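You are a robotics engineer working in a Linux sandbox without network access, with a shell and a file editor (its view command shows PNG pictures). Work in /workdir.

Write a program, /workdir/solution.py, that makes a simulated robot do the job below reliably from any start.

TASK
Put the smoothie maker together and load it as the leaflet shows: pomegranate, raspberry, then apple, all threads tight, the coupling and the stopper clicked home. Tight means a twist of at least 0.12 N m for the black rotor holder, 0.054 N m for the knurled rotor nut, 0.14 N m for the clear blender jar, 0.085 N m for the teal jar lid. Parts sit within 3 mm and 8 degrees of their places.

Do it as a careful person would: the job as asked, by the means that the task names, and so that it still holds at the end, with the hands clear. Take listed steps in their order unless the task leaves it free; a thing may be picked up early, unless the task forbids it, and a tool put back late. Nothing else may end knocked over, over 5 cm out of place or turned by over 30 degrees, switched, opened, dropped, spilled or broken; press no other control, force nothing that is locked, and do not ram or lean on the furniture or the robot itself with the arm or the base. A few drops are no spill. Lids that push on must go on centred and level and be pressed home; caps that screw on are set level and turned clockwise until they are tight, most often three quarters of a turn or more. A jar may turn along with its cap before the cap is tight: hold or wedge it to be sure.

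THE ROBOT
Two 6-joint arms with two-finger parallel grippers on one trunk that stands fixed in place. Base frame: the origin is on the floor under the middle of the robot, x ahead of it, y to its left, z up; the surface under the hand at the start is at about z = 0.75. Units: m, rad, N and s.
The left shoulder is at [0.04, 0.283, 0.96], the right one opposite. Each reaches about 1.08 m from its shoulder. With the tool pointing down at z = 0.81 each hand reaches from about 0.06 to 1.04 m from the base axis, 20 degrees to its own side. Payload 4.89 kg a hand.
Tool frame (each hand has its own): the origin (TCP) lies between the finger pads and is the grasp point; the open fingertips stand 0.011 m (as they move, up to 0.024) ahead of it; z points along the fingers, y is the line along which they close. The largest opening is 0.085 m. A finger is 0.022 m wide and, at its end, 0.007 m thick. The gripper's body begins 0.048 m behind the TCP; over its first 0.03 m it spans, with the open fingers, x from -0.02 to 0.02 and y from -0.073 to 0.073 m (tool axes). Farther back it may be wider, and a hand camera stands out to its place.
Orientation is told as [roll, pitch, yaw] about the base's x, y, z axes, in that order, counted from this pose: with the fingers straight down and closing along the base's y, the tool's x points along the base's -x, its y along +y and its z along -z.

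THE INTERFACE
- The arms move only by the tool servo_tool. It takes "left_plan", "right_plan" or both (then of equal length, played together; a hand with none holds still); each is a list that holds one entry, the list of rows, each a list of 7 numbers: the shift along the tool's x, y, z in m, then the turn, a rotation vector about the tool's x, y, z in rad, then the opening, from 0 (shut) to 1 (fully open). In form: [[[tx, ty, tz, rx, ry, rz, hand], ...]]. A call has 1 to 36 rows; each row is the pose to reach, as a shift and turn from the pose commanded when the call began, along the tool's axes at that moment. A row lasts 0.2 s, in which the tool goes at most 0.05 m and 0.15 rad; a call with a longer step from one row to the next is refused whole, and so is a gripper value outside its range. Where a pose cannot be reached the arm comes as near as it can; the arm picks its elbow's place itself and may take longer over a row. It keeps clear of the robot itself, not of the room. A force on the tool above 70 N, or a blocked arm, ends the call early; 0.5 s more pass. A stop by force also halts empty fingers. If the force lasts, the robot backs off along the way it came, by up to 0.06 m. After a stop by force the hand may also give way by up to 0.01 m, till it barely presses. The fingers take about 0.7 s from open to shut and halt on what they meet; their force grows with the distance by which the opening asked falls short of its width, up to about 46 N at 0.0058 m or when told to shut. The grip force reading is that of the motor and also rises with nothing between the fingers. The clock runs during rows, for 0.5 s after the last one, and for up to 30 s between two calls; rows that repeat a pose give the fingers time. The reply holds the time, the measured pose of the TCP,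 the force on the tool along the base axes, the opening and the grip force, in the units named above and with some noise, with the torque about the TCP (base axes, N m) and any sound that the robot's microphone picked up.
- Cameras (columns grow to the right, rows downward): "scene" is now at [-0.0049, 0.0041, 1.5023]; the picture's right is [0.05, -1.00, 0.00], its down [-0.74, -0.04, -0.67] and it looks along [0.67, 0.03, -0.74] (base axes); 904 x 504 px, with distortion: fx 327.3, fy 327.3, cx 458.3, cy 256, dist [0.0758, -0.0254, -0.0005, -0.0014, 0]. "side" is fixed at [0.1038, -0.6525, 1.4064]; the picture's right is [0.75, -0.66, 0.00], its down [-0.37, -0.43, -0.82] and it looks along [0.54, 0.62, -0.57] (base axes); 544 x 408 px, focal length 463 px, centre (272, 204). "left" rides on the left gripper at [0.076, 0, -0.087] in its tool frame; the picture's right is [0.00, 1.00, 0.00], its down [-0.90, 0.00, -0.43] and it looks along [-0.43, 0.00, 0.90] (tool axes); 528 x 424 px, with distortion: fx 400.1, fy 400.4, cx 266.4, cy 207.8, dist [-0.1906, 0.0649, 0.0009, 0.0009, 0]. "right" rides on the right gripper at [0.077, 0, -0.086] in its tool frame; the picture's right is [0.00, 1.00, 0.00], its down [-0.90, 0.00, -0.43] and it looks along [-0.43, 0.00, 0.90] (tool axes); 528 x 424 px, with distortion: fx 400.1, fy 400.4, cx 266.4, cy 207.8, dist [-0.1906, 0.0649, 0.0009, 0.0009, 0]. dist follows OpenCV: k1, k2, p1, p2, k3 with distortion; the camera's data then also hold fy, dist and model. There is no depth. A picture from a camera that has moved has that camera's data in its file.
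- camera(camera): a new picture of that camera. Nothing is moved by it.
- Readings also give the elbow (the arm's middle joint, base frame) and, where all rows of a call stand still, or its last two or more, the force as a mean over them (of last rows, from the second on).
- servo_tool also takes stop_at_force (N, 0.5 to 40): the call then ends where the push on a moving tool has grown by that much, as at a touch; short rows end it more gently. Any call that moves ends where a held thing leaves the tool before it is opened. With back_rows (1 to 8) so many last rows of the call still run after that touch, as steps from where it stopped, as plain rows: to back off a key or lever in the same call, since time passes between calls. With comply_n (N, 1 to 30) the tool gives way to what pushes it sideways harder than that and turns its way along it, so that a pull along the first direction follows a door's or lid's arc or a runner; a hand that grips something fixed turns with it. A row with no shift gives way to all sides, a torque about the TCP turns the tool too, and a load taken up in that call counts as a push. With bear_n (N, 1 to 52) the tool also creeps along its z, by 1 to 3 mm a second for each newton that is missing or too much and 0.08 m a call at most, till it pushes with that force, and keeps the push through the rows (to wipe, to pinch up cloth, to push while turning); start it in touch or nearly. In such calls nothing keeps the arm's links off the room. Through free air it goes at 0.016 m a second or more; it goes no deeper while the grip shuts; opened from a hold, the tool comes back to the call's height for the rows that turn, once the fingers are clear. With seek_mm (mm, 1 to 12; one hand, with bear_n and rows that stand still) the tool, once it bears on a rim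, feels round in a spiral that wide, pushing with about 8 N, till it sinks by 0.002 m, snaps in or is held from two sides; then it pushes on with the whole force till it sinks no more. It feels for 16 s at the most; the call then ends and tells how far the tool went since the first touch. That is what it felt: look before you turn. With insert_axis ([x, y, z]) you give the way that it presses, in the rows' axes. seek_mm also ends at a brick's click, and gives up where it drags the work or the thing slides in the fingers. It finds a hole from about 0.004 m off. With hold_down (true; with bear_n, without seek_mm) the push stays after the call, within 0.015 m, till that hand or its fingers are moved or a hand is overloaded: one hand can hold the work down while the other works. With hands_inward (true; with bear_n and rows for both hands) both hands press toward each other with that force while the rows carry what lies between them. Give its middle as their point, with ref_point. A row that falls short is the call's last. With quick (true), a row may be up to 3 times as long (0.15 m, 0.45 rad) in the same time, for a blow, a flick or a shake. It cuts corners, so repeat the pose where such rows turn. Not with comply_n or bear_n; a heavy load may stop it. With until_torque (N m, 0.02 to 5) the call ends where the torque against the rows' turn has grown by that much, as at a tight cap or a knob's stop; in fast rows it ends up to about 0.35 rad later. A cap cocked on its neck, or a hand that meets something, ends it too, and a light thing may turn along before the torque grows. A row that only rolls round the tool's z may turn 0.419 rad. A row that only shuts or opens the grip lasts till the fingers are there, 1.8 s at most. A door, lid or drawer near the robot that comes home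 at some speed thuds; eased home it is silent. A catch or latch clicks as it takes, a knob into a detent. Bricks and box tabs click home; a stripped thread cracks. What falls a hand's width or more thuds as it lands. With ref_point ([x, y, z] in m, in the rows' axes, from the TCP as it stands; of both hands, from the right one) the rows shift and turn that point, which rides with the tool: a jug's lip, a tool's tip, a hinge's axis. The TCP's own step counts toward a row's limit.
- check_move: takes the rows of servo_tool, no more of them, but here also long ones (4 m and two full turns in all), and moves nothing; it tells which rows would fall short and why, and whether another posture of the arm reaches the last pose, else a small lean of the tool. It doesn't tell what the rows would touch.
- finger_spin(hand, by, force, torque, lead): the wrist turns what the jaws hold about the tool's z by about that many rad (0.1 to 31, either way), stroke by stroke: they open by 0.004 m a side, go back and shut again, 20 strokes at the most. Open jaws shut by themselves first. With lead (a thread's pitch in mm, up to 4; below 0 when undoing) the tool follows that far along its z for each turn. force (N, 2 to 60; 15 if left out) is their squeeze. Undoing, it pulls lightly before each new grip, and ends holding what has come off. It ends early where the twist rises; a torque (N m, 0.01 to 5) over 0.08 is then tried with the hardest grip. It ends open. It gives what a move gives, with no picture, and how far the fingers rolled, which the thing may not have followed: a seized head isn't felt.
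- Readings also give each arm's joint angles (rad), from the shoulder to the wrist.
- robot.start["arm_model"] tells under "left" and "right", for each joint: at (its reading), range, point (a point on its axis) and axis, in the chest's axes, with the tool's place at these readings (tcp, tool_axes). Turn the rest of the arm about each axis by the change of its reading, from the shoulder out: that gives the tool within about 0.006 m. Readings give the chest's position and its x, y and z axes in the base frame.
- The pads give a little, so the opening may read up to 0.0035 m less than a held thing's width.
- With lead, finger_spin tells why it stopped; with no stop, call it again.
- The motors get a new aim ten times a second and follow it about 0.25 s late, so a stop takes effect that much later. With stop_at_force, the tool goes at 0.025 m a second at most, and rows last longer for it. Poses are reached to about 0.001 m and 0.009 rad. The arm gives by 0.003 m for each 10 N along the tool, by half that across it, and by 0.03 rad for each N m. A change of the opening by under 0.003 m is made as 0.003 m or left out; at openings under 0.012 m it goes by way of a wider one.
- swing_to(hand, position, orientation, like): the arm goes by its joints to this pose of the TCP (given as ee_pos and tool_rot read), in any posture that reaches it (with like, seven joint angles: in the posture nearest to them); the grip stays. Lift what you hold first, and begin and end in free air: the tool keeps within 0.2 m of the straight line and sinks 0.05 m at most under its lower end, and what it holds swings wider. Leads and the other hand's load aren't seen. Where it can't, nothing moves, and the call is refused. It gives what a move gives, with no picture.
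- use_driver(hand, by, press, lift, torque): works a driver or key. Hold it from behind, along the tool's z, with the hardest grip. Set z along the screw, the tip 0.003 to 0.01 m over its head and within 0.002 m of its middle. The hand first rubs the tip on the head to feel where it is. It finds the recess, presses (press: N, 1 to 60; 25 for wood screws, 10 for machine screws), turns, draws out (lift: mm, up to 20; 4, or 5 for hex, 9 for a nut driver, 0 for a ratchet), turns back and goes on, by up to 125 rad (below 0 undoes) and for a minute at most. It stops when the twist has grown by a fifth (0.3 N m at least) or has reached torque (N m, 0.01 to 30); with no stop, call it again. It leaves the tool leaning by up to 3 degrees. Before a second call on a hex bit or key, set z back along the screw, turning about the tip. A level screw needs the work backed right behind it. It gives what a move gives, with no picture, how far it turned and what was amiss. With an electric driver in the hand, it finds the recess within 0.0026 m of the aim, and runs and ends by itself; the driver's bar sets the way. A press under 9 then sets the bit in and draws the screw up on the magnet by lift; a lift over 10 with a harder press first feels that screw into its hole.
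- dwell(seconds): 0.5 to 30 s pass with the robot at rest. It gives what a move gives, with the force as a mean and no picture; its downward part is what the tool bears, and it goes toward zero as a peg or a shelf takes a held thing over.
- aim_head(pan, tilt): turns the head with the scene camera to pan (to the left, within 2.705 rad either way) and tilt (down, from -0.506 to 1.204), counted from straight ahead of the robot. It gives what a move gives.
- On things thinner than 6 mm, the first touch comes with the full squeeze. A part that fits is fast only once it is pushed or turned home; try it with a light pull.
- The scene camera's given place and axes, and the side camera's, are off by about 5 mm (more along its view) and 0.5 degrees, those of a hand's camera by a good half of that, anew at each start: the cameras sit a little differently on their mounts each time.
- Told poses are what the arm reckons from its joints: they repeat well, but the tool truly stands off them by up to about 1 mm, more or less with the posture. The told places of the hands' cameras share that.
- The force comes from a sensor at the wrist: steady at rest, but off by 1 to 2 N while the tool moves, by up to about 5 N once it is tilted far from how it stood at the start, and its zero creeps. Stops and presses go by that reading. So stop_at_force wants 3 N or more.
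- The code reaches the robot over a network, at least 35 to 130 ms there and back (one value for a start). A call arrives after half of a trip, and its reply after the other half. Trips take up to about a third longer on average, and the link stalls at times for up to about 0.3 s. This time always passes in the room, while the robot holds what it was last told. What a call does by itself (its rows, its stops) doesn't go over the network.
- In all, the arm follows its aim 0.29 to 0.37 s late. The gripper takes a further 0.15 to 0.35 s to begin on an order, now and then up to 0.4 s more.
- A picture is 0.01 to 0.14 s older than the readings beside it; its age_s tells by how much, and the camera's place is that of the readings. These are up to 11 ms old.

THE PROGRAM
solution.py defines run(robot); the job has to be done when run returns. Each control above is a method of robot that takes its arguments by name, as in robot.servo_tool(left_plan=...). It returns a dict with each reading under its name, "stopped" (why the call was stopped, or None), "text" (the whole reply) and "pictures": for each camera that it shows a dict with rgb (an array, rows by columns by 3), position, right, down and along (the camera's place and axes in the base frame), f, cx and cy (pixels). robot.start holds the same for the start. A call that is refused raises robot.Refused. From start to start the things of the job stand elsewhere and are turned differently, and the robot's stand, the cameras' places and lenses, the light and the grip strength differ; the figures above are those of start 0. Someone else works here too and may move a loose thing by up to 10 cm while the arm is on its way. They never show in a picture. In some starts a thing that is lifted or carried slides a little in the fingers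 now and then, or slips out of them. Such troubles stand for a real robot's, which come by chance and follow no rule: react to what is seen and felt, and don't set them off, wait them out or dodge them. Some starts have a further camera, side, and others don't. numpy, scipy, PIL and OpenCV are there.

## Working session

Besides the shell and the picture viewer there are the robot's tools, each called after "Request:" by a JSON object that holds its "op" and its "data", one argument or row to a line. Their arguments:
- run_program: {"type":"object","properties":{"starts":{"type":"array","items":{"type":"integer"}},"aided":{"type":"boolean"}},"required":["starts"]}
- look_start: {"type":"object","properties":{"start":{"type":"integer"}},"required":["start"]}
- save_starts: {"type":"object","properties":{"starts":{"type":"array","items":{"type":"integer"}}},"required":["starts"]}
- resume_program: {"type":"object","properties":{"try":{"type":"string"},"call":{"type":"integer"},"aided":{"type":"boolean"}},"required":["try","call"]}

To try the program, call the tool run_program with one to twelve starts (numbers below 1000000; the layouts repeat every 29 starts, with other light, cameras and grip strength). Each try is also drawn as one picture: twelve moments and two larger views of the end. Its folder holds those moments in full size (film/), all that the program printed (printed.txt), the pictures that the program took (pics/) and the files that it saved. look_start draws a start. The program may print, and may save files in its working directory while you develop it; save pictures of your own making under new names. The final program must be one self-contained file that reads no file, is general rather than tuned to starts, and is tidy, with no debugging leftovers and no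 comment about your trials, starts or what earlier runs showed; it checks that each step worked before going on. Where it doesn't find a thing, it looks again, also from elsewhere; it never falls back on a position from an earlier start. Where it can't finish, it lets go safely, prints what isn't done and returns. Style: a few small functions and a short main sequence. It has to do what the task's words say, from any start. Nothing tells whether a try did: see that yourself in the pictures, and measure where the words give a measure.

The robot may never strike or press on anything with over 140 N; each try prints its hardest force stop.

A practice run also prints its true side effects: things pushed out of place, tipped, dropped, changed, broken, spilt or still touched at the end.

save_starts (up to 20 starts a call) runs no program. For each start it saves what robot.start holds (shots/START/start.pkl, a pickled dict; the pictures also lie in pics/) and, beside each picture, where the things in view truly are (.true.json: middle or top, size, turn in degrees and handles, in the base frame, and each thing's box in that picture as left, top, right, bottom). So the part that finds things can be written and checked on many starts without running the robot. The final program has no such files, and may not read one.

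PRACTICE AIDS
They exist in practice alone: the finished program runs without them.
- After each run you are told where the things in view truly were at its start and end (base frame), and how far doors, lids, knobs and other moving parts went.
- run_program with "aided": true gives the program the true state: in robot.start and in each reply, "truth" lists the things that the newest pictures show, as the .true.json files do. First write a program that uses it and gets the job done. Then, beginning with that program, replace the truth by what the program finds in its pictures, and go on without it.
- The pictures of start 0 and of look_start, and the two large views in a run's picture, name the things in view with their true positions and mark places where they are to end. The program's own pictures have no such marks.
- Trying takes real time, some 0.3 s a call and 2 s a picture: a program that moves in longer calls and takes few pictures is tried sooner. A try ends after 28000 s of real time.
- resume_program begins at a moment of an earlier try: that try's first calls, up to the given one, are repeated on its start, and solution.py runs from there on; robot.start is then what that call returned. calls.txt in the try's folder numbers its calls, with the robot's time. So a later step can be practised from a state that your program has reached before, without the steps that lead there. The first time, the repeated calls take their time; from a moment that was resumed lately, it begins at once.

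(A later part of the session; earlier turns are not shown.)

```bash
cd /workdir && sed -n 721,1040p solution.py
```

```text
PLAINEST = ("base", "coupling", "lid", "raspberry", "pomegranate", "apple", "ring", "holder", "stopper", "jar", "nut", "rotor")


class Scene:
    """What is known of the table: the parts, which of them are still to be fitted, and everything else on it."""

    def __init__(self, hands):
        self.hands, self.parts, self.todo = hands, kit(), list(ORDER)
        self.base, self.plate, self.board = (self.parts[name] for name in ("base", "plate", "board"))
        self.top, self.clutter, self.shifted, self.sightings, self.tuned = None, None, set(), [], False

    def loose(self):
        return [self.parts[name] for name in self.todo]

    def stack(self):
        return [self.base] + [self.parts[name] for name in ORDER if name not in self.todo]

    def mark(self):
        """The topmost part of the machine by which its axis can be seen."""
        return [part for part in self.stack() if part.name in ("base", "coupling", *RIMS)][-1]

    def seat(self, part):
        return np.append(self.base.middle[:2], TABLE + FITS[part.name].home + part.height / 2)

    def strayed(self, part):
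        return self.top is not None and not beneath(self.top, part.middle)

    def seated(self, part):
        return part.middle is not None and apart(part.middle, self.base.middle) < 0.02

    def clearance(self, part):
        """The height over the table at which the part's foot is well clear of the machine."""
        return max(FITS[part.name].rim, *(other.middle[2] + other.height / 2 - TABLE for other in self.stack())) + 0.018

    def heights(self, *without):
        without += tuple(hand.load for hand in self.hands)
        return stamp(self.clutter, [part for part in self.parts.values() if part not in without and part.middle is not None])

    def room(self, *without):
        return Room(self.heights(*without))

    def fitters(self):
        """The hand nearest to the machine, and the other one if it too can stand upright over all of it."""
        near, far = sorted(self.hands, key=lambda hand: apart(hand.shoulder, self.base.middle))
        return [near, far] if apart(far.shoulder, self.base.middle) < REACH else [near]

    def too_far(self):
        """Whether the base stands beyond the reach of both hands, and is still bare enough to be moved."""
        return apart(self.fitters()[0].shoulder, self.base.middle) > REACH + 0.003 and len(self.stack()) < 3

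    def settle(self):
        """Puts the fitted parts on the base's axis, and the loose ones on what lies under them."""
        for part in self.stack()[1:]:
            part.middle = self.seat(part)
        for part in self.loose():
            if part.middle is not None and not self.strayed(part) and part.foot() < TABLE + 0.012:
                floor = max(mat.height * (mat.outside(part.middle) < 0) for mat in (self.plate, self.board) if mat.middle is not None)
                part.middle = part.middle + UP * (TABLE + floor - part.foot())

    def acquaint(self, views):
        """Learns from the first pictures of the table how the cameras see it."""
        for hand in self.hands:
            hand.eye.balance([view for view in views if view.eye is hand.eye])
        for name in ("coupling", "lid", "raspberry", "pomegranate", "holder", "stopper"):
            self.sightings.append((self.parts[name].moved(*search(self.parts[name], views, False)[1:]), views))
        calibrate([hand.eye for hand in self.hands], self.sightings)

    def learn(self, views):
        """Finds everything in a set of pictures of the whole table: first where it was last seen, then anywhere."""
        self.plate.score, self.plate.middle, self.plate.axes = search(self.plate, views, False)
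        if self.base.score:
            self.place(self.mark(), *search(self.mark(), views, False, around=self.mark().middle)[1:])
            self.base.axes = fit(self.base, views, self.base.middle, self.base.rests(False)[0], 0.002)[2]
        ring, rotor, board = self.parts["ring"], self.parts["rotor"], self.board
        taken, sought = [self.base] * bool(self.base.score), []
        for part in (self.parts[name] for name in PLAINEST if name in self.todo or not self.base.score):
            found = (0,) if part.middle is None or part.fallen else refine(part, views, part.middle, part.axes)
            (taken if found[0] > 0.65 * part.score else sought).append(part)
        for part in sought:
            may_lie = part.name == "jar" or bool(part.score and part.leans)
            around = ring.middle if part is rotor and board.middle is None else None
            score, part.middle, part.axes = best(search(part, views, lying, taken + [self.plate] * part.lone, around)
                                                 for lying in {False, may_lie})
            if score < max(0.4 * part.score, 0.15):
                part.middle = None
                raise Trouble(f"the {part.name} is not to be seen")
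            if self.strayed(part):
                lifts = np.arange(0.001, 0.03, 0.002) + TABLE - part.foot()
                part.middle = best(fit(part, views, part.middle + UP * lift, [part.axes]) for lift in lifts)[1]
            part.score = part.score or score
            taken.append(part)
        if board.middle is None:
            along = (rotor.middle - ring.middle) * [1, 1, 0]
            board.middle, board.axes = np.append((ring.middle + along / 2)[:2], TABLE + 0.0035), swing(np.eye(3)[0], unit(along))
            ring.middle[2], rotor.middle[2] = (TABLE + part.floors[0] + part.height / 2 for part in (ring, rotor))
        self.settle()
        self.top, self.clutter = chart(views, self.parts.values())

    def place(self, part, middle, axes):
        part.middle, part.axes = middle, axes
        if part in self.stack():
            self.base.middle = np.append(middle[:2], self.base.middle[2])
        self.settle()

    def locate(self, part, view):
        """Finds the part again in a picture of the place where it was; tells whether it did."""
        found = refine(part, [view], part.middle, part.axes)
        others = [other for other in [self.base, *self.loose()] if other.middle is not None and apart(other.middle, part.middle) > 0.005]
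        farther = search(part, [view], part.lies(), others, part.middle)
        score, middle, axes = farther if farther[0] > found[0] + 0.1 else found
        if score < (0.33 if part in self.stack() or part.name == "jar" else 0.45) * part.score:
            return False
        if part.name in FACES and axes[:, 2] @ part.axes[:, 2] < 0:
            axes = axes @ OVER
        if part in self.stack() and part.name in RIMS:
            middle = trace(view, middle, [(radius, z - part.height / 2) for radius, z in RIMS[part.name]])[1]
        self.place(part, middle, axes)
        return True

    def examine(self, part, view):
        """Finds how a fallen part has come to rest, and tells whether this close picture was good enough for that."""
        before, height = part.middle, TABLE + part.middle[2] - part.foot()
        standing, lying = (refine(part, [view], *fit(part, [view], part.middle + UP * (heights[0] - height), attitudes, 0.03)[1:])
                           for attitudes, heights in map(part.rests, (False, True)))
        if max(standing[0], lying[0]) < 0.55 * part.score:
            return False
        self.place(part, *(lying if lying[0] > standing[0] + 0.03 else standing)[1:])
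        if part.stands() and upside_down(part, view):
            part.axes = part.axes @ OVER
        part.fallen = apart(before, part.middle) > 0.01
        return not part.fallen

    def fitting(self, part):
        """A way to take the part from straight above when its turn has come, or None if it has to be moved first."""
        if not part.stands() or racked(part) or abs(self.plate.outside(part.middle)) < part.radius + 0.002:
            return None
        gone = self.loose()[:self.todo.index(part.name) + 1]
        heights = stamp(self.heights(*gone), [other.moved(self.seat(other), np.eye(3)) for other in gone[:-1]])
        return next((plan for plan in options(part, self.fitters(), Room(heights), [0.0]) if plan.margin > 1), None)

    def base_grip(self, base):
        return next(iter(options(base, self.fitters(), self.room(*self.stack()), TILTS[:5])), None)

    def space(self, *without):
        return ndimage.distance_transform_edt(self.top & (self.heights(*without) == 0)) * CELL

    def base_spot(self):
        """The nearest free place over which a hand can stand upright."""
        spots = lattice(self.base.middle, 0.15, 0.003).reshape(-1, 3)
        spots = spots[np.min([apart(spots, hand.shoulder) for hand in self.hands], 0) < REACH - 0.005]
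        return spots[np.argmin(apart(spots, self.base.middle) - 5 * beneath(self.space(*self.stack()), spots).clip(0, 0.07))]

    def spots(self, part):
        """Free places for the part, the best first: roomy, near, and well away from the table's edges."""
        space, inland = self.space(part), ndimage.distance_transform_edt(self.top) * CELL
        spots = lattice(np.array([0.6, 0.0, TABLE]), (0.22, 0.4), 0.02).reshape(-1, 3)
        spots = spots[np.any([(apart(spots, hand.shoulder) < 0.82) & (spots @ [0.5, hand.sign, 0] > 0) for hand in self.fitters()], 0)]
        spots = spots[(beneath(space, spots) > part.radius + 0.015) & (apart(spots, self.base.middle) > 0.15)]
        merit = beneath(space, spots).clip(0, part.radius + 0.045) + 0.15 * beneath(inland, spots).clip(0, 0.25)
        return spots[np.argsort(0.03 * apart(spots, part.middle) - merit)]

    def errand(self, part):
        """A way to take the part to a free place from which it can go on, or None."""
        room, spots = self.room(part), self.spots(part)[:90:3]
        plans = options(part, self.hands, room, TILTS)
        for plan in sorted(plans, key=lambda plan: (plan.margin < 2, not rights(part, plan)))[:12]:
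            for p, R, after in placings(part, plan, room, spots):
                if self.fitting(after) if after.stands() else any(rights(after, then) and then.margin > 2
                                                                  for then in options(after, self.hands, room, TILTS)):
                    return plan._replace(put=(p, R))

    def drag(self, part):
        """A way to put a fingertip on the part and draw it to where there is more room, or None."""
        room, space = self.room(part), self.space(part)
        way = max(drum(0.025, 0, 0), key=lambda way: beneath(space, part.middle + way))
        for plan in options(part, self.hands, room, TILTS, presses):
            if room.margin(plan.hand, way_in(plan.p + way, plan.R), gripper(0.0)) > 0:
                return plan._replace(put=(plan.p + way, plan.R))

    def next_errand(self, parts):
        """The part to move so that these can be fitted: one of them, or else one that stands in their way."""
        stuck = sorted((part for part in parts if not self.fitting(part)), key=lambda part: part.name == "jar")
        near = [part for part in self.loose() if part not in stuck and part.name not in self.shifted
                and any(apart(part.middle, other.middle) < 0.13 for other in stuck)]
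        for least, candidates in ((2, stuck + near), (1, stuck)):
            for part in candidates:
                plan = self.errand(part)
                if plan and plan.margin >= least:
                    return part
        return stuck[0] if stuck else None


# Rolls of the wrist: from and to in a stroke of screwing, two that cross at a right angle, and three all round.
STROKE, CROSS, SIDES = (2.6, -2.3), (1.0, -0.57), (2.1, 0.0, -2.1)
# The opening of the fingers, the height over the table at which their tips must come to rest, and the push.
PROBES = {"coupling": (0.0, 0.0799, 47), "holder": (0.02, 0.1045, 5), "ring": (0.052, 0.0953, 5), "nut": (0.0, 0.1263, 5),
          "jar": (0.05, 0.2172, 5), "lid": (0.03, 0.2303, 5), "stopper": (0.0, 0.241, 47)}
STILL = [np.zeros(6)] * 4
TRIES = 6


def survey(scene, wide):
    """Looks over the table from above, each hand on its side."""
    views, inner = [], [(0.46, 0.31), (0.46, 0.1), (0.62, 0.1), (0.78, 0.1), (0.92, 0.1), (0.92, 0.31), (0.78, 0.31), (0.62, 0.31)]
    for hand in scene.hands:
        hand.grip(0.085)
        for x, y in inner + [(0.88, 0.54), (0.68, 0.54), (0.48, 0.54)] * wide:
            roll, target = hand.roll(*hand.pose()), np.array([x + 0.06 * (x > 0.9), y * hand.sign, TABLE])
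            poses = [pose for pose in gazes(np.array([x, y * hand.sign, 1.2]), target) if hand.reaches(*pose)]
            hand.go(*min(poses, key=lambda pose: abs(pose[1][0, 1]) + 0.1 * abs(hand.roll(*pose) - roll)))
            views.append(hand.snap())
        hand.go(*hand.rest)
    if not scene.sightings:
        scene.acquaint(views)
    scene.learn(views)


def tune(scene):
    """Has each hand look at a near part from three sides, which tells how its camera sits."""
    for hand in scene.hands:
        part = min((scene.parts[name] for name in ("coupling", "lid", "stopper", "holder")),
                   key=lambda part: abs(apart(part.middle, hand.shoulder) - 0.6))
        room = use(scene, hand)
        scene.sightings.append((copy.copy(part), [hand.look(room, part.middle, 0.2, roll) for roll in SIDES]))
    calibrate([hand.eye for hand in scene.hands], scene.sightings)
    scene.tuned = True


def use(scene, hand):
    """Sends the other hands to rest, and gives the room in which this one moves."""
    room = scene.room()
    for other in scene.hands:
        if other is not hand and apart(other.pose()[0], other.rest[0]) > 0.02:
            other.travel(room, *other.rest)
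    return room


def inspect(scene, hand, part, judge, distance, roll):
    """Looks at the part, from one side after the other until a picture satisfies the judge."""
    if not any(judge(part, hand.look(use(scene, hand), part.middle, distance, roll)) for roll in (roll, *SIDES)):
        raise Trouble(f"the {part.name} is not where it was")


def close_in(scene, part, choose):
    """Brings a hand over the part, and again if it has been moved meanwhile. Gives the plan to take it, if there still is one."""
    plan = choose(part)
    for again in range(4):
        if plan is None:
            return None
        before = part.middle
        inspect(scene, plan.hand, part, scene.locate, 0.24, plan.hand.roll(plan.p, plan.R))
        plan = choose(part)
        if plan is None:
            return None
        room = use(scene, plan.hand)
        plan.hand.grip(plan.width + SLACK)
        plan.hand.travel(room, *way_in(plan.p, plan.R)[-1])
        score, middle, _ = fit(part, [plan.hand.snap()], part.middle, [part.axes])
        if score > 0.35 * part.score and apart(middle, part.middle) < 0.006 or again and apart(before, part.middle) < 0.003:
            return plan
    raise Trouble(f"the {part.name} can't be made out")


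def look_close(scene, part):
    if part.name in FACES and (part.fallen or part.lies()):
        hand = min(scene.hands, key=lambda hand: apart(hand.shoulder, part.middle))
        inspect(scene, hand, part, scene.examine, 0.15, hand.roll(*hand.pose()))


def grips(hand, part):
    return max(FITS[part.name].width - 0.007, 0.002) < hand.read("gripper_width") < FITS[part.name].width + 0.003


def take(part, plan, lift=0.02):
    """Goes in from over the part, grips it and lifts it."""
    hand = plan.hand
    hand.go(*way_in(plan.p, plan.R)[-1])
    hand.touch(plan.p + plan.R[:, 2] * 0.003 * racked(part), 4 if racked(part) else 6)
    if np.linalg.norm(hand.pose()[0] - plan.p) < 0.0045:
        hand.grip(0)
    if grips(hand, part):
        hand.take_up(part, plan.p)
        hand.go(hand.pose()[0] + UP * lift, step=0.008)
    if not grips(hand, part):
        part.fallen = True
        raise Trouble(f"the {part.name} is not in the grip")


def let_go(hand, middle):
    """Opens the fingers and draws the hand back from the part, which stays at middle."""
    part, (p, R) = hand.load, hand.pose()
    hand.grip(hand.read("gripper_width") + 0.011)
    hand.load, part.middle, part.axes = None, middle, R @ hand.axes
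    part.axes = swing(part.axes[:, 2], unit(part.axes[:, 2] * ([1, 1, 0] if part.lies() else UP))) @ part.axes
    hand.go(p - R[:, 2] * HOVER, step=0.02)


def put_down(scene, hand, p, R):
    hand.travel(scene.room(), p + UP * 0.02, R)
    hand.touch(p - UP * 0.012)
    let_go(hand, np.append(hand.carried().middle[:2], (p + R @ hand.offset)[2]))
    scene.settle()


def draw_out(scene, part):
    """Draws a part that is too hemmed in to be gripped a little way over the table."""
    plan = close_in(scene, part, scene.drag)
    if plan is None:
        raise Trouble(f"there is no way to take the {part.name}")
    hand, way = plan.hand, plan.put[0] - plan.p
    hand.grip(0)
    if not hand.touch(plan.p + plan.R[:, 2] * 0.004, 3):
        raise Trouble(f"the {part.name} is not felt")
    hand.line(hand.pose()[0] + way, step=0.002, bear_n=3)
    hand.go(hand.pose()[0] - plan.R[:, 2] * HOVER, step=0.01)
    part.middle, part.fallen = part.middle + way * (0.7 if part.lies() else 1), True
    look_close(scene, part)
```

```bash
cd /workdir && sed -n 1041,1340p solution.py; cp solution.py final_070.py
```

```text
def make_room(scene, parts):
    """Moves parts to free places until each of these can be taken from straight above."""
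    for _ in range(20):
        part = scene.next_errand(parts)
        if part is None:
            return
        plan = close_in(scene, part, scene.errand)
        if plan:
            scene.shifted.add(part.name)
            take(part, plan)
            put_down(scene, plan.hand, *plan.put)
            if part.stands():
                look_close(scene, part)
        elif not scene.fitting(part):
            draw_out(scene, part)
    raise Trouble("the parts can't be laid out")


def fetch(scene, part):
    """Gives the hand that has taken the part from straight above."""
    for _ in range(4):
        make_room(scene, [part])
        plan = close_in(scene, part, scene.fitting)
        if plan:
            take(part, plan)
            return plan.hand
    raise Trouble(f"the {part.name} can't be taken")


def draw_nearer(scene):
    """Brings the base a little toward the robot if no hand could stand upright over the whole machine."""
    base = scene.base
    for _ in range(3):
        plan = scene.too_far() and close_in(scene, base, scene.base_grip)
        if plan:
            hand, way = plan.hand, scene.base_spot() - base.middle
            take(base, plan, 0.01)
            hand.touch(hand.pose()[0] + way, 25)
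            hand.touch(hand.pose()[0] - UP * 0.012)
            let_go(hand, np.append(hand.carried().middle[:2], base.middle[2]))
            scene.settle()


def aim(scene, hand, part):
    """Looks past the held part at its place; gives the pose that holds it there with its foot on the table's level."""
    mark, hang = scene.mark(), hand.offset[2] + part.height / 2
    height = max(mark.middle[2] + mark.height / 2 + 0.11, TABLE + scene.clearance(part) + hang + 0.007)
    for _ in range(3):
        before, R = mark.middle, hand.plumb(mark.middle, STROKE[0])
        hand.travel(scene.room(), np.append(before[:2] - R[:2, 0] * (EYE[0] - max(mark.radius, 0.027)), height), R)
        if not scene.locate(mark, hand.snap()):
            break
        if scene.too_far() and apart(before, mark.middle) > 0.02:
            raise Trouble("the base has been moved out of reach")
        if apart(before, mark.middle) < 0.01:
            return hand.holding(np.append(scene.base.middle[:2], TABLE + part.height / 2), R @ hand.axes)
    raise Trouble(f"the place of the {part.name} can't be made out")


def set_on(scene, hand, part):
    """Lowers the part into its place, feeling for the way in where it meets a rim."""
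    rim, rest = FITS[part.name].rim, FITS[part.name].rest
    p, R = aim(scene, hand, part)
    hand.go(p + UP * scene.clearance(part), R, step=0.02)
    if hand.slid():
        raise Trouble(f"the {part.name} has slid in the fingers")
    hand.tare()
    hand.touch(p + UP * (rim + 0.006))
    if (hand.pose()[0] - p)[2] < rim + 0.007:
        hand.steady(p + UP * (rim + 0.004), R)
    if not hand.touch(p + UP * (rest - 0.007)):
        raise Trouble(f"the place of the {part.name} is not felt")
    if part.name == "ring":
        return
    hand.rows(STILL * 2, bear_n=4)
    for width in (2.5, 5):
        if (hand.pose()[0] - p)[2] > min((rim + rest) / 2, rest + 0.003):
            hand.rows(STILL, bear_n=25 if part.name == "coupling" else 8, seek_mm=width)
    if (hand.pose()[0] - p)[2] > rest + 0.003:
        part.fallen = True
        raise Trouble(f"the {part.name} doesn't go in")


def twist(hand, angle, step, **options):
    """Turns the held part clockwise about its own axis while pressing on it."""
    rows = [[0, 0, 0, 0, 0, step * (k + 1)] for k in range(min(round(angle / step), 36))]
    stopped = hand.rows(rows, bear_n=6, ref_point=[float(x) for x in hand.offset], **options)
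    if stopped and "torque grew" not in stopped:
        raise Trouble(f"the {hand.load.name} can't be turned: {stopped}")


def tighten(hand, goal):
    """Turns on in small steps as long as the thread resists; tells whether it has got tight."""
    twists = []
    while len(twists) < 3 or np.mean(twists[-3:]) > 0.4 * goal and hand.roll(*hand.pose()) > STROKE[1] - 0.55:
        twist(hand, 0.02, 0.02)
        twists.append(hand.torque())
        if twists[-1] > goal:
            again = [hand.rest_torque() for _ in range(2)]
            if np.mean([twists[-1], *again]) > goal:
                return True
    return False


def regrip(hand):
    """Lets go, turns the hand back to the start of a stroke and grips again."""
    p, R = hand.pose()
    back = STROKE[0] - hand.roll(p, R)
    hand.grip(hand.read("gripper_width") + 0.011)
    hand.rows([[0, 0, 0, 0, 0, -back * k / 14] for k in range(1, 15)])
    hand.go(p + R @ (hand.offset * [1, 1, 0]), turn(UP * back) @ swing(R[:, 2], -UP) @ R)
    hand.offset[:2] = 0
    hand.grip(0)


def screw(hand, part):
    """Screws the part on, stroke by stroke, until it is tight."""
    goal, turned = FITS[part.name].twist, 0
    while turned < (55 if part.name == "nut" else 20):
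        if hand.roll(*hand.pose()) < STROKE[1] + 0.3:
            regrip(hand)
        roll = hand.roll(*hand.pose())
        twist(hand, roll - STROKE[1], 0.07, until_torque=max(0.5 * goal, 0.05))
        if tighten(hand, goal):
            return
        turned += max(roll - hand.roll(*hand.pose()), 0.2)
    raise Trouble(f"the {part.name} doesn't get tight")


def probe(hand, part, R):
    """Presses on the part with the fingertips, and tells by their height whether it is home."""
    opening, top, push = PROBES[part.name]
    p = np.append(part.middle[:2], TABLE + top + fingertips(opening))
    hand.grip(opening)
    hand.go(p + UP * 0.035, R)
    hand.steady(p + UP * 0.018, R)
    hand.touch(p - UP * 0.004)
    for force in np.linspace(5, push, push // 14 + 1):
        hand.rows(STILL * 3, bear_n=float(force))
    proud = hand.pose()[0][2] - p[2]
    hand.go(p + UP * 0.035, step=0.02)
    return abs(proud) < (0.002 if part.name == "ring" else 0.0028) and (hand.clicked or part.name not in ("coupling", "stopper"))


def feel_axis(hand, ring):
    """Shuts the hand on the holder's flange, both ways across, which tells exactly where the ring belongs."""
    for roll in CROSS:
        p, R = np.append(ring.middle[:2], TABLE + 0.084 + fingertips(0.059)), hand.plumb(ring.middle, roll)
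        hand.grip(0.074)
        hand.go(p + UP * 0.06, R)
        hand.go(p + UP * 0.025, R)
        hand.touch(p, 6)
        hand.grip(0)
        ring.middle = ring.middle + R[:, 1] * ((hand.pose()[0] - p) @ R[:, 1])
        hand.grip(0.068)
        hand.go(p + UP * 0.06, step=0.02)


def level(hand, ring):
    """Pinches a ring that hangs askew on the holder's neck at its high side, which levels it, and lets it down again."""
    leans = [turn(upright(k * np.pi / 12)[:, 0] * 0.24) for k in range(24)]
    score, _, axes = fit(ring, [hand.snap()], ring.middle + UP * 0.0065, leans, 0.002)
    high = -unit(axes[:, 2] * [1, 1, 0])
    p = np.append((ring.middle + high * (ring.radius - FITS["ring"].width / 2))[:2], TABLE + 0.105 + fingertips(0))
    R = min((upright(np.arctan2(high[0], -high[1]) + k * np.pi) for k in (0, 1)), key=lambda R: abs(hand.roll(p, R)))
    hand.go(p + UP * 0.03, R)
    hand.grip(0.017)
    hand.touch(p + UP * 0.002)
    hand.steady(p, R)
    hand.grip(0)
    hand.steady(p, R)
    hand.touch(p - UP * 0.004, 3)
    hand.grip(0.017)
    hand.go(p + UP * 0.04, step=0.02)


def seen_home(scene, hand, part):
    """Whether the part is seen from above to lie in its place."""
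    view = hand.look(scene.room(), part.middle, 0.2 + TABLE + FITS[part.name].rim - part.middle[2], hand.roll(*hand.pose()))
    score, middle, _ = fit(part, [view], part.middle, part.rests(False)[0])
    return score > 0.25 and apart(middle, part.middle) < 0.008


def is_home(scene, hand, part):
    """Checks the part that has just been let go, and helps it home where a press or a pinch can do that."""
    if part.name not in PROBES:
        return seen_home(scene, hand, part)
    if part.name != "ring":
        return any(probe(hand, part, hand.pose()[1]) for _ in range(2))
    for _ in range(8):
        feel_axis(hand, part)
        if all(probe(hand, part, hand.plumb(part.middle, roll)) for roll in CROSS[::-1]):
            return True
        level(hand, part)
    return False


def make_fast(scene, hand, part):
    """Takes a part that has been set on the rest of its way, lets go of it and checks it."""
    if FITS[part.name].twist:
        screw(hand, part)
    if hand.load:
        if part.name in PROBES:
            scene.base.middle[:2] = hand.carried().middle[:2]
        let_go(hand, scene.seat(part))
    part.middle = scene.seat(part)
    if not is_home(scene, hand, part):
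        raise Trouble(f"the {part.name} is not home")
    scene.todo.remove(part.name)


def lay_aside(scene, hand):
    """Puts what the hand holds down on the table, unless it is fast on the machine; tells whether it did."""
    part = hand.load
    if part not in scene.loose() or not grips(hand, part) or hand.touch(hand.pose()[0] + UP * 0.03, 8):
        return False
    carried, plan = hand.carried(), Plan(hand, *hand.pose(), FITS[part.name].width)
    for p, R, _ in placings(carried, plan, scene.room(), scene.spots(carried)):
        put_down(scene, hand, p, R)
        return True
    raise Trouble(f"there is no place for the {part.name}")


def withdraw(scene, hand):
    """Empties the hand and takes it up and out of the way."""
    if not lay_aside(scene, hand):
        if hand.load:
            hand.load.middle, hand.load.fallen, hand.load = hand.carried().middle, True, None
        hand.grip(hand.opening or hand.read("gripper_width") + 0.011)
        p, R = hand.pose()
        hand.line(p - R[:, 2] * HOVER * (p[2] < 1.04), step=0.02)
    hand.line(*hand.raised(*hand.pose(), hand.rest[0][2]))
    hand.go(*hand.rest)


def regain(scene, hand, part):
    """Looks at a part that was left on the machine and takes hold of it, unless it is one that sinks out of reach."""
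    fall = FITS[part.name].rest - FITS[part.name].home
    guess = scene.seat(part) + UP * fall
    view = hand.look(scene.room(), guess, 0.2, STROKE[0])
    if fall < 0.01:
        found = [fit(part, [view], guess, part.rests(lying)[0], reach) for lying in {False, part.name in FACES} for reach in (0.008, 0.024)]
        score, part.middle, part.axes = max(found, key=lambda option: option[0] - 8 * apart(option[1], guess))
        if score < 0.45 * part.score:
            raise Trouble(f"the {part.name} is not on the machine")
        part.middle = part.middle + UP * (guess[2] - part.height / 2 - part.foot())
        ways = (lying_grasps if part.lies() else grasps)(part, [0.0])
        plan = Plan(hand, *min(ways, key=lambda grasp: abs(hand.roll(*grasp[:2]) - 1.5) + 9 * grasp[1][2, 2]))
        hand.grip(plan.width + SLACK)
        hand.tare()
        take(part, plan, 0)
        part.fallen = True


def recover(scene, part):
    """Finishes a part that was left on the machine, or lays it aside. If both fail, it has to be sought on the table."""
    hand = scene.fitters()[0]
    try:
        regain(scene, hand, part)
        if not lay_aside(scene, hand):
            make_fast(scene, hand, part)
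    except Trouble:
        part.middle, part.fallen = None, True
        raise


def prepare(scene, again):
    survey(scene, wide=again)
    if not scene.tuned:
        tune(scene)
    for part in scene.loose():
        look_close(scene, part)
    draw_nearer(scene)
    make_room(scene, scene.loose())


def assemble(scene, again):
    for hand in scene.hands:
        withdraw(scene, hand)
    if scene.seated(scene.loose()[0]):
        return recover(scene, scene.loose()[0])
    prepare(scene, again)
    for part in scene.loose():
        hand = fetch(scene, part)
        set_on(scene, hand, part)
        make_fast(scene, hand, part)


def run(robot):
    scene, troubles = Scene([Hand(robot, side) for side in ("left", "right")]), collections.Counter()
    while scene.todo and troubles[scene.todo[0]] < TRIES:
        try:
            assemble(scene, again=bool(troubles))
        except (Trouble, robot.Refused) as trouble:
            print("Trouble:", trouble)
            troubles[scene.todo[0]] += 1
    for hand in scene.hands:
        with contextlib.suppress(Trouble, robot.Refused):
            withdraw(scene, hand)
    print("Not done: " + ", ".join(scene.todo) if scene.todo else "The smoothie maker is put together and loaded.")
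```

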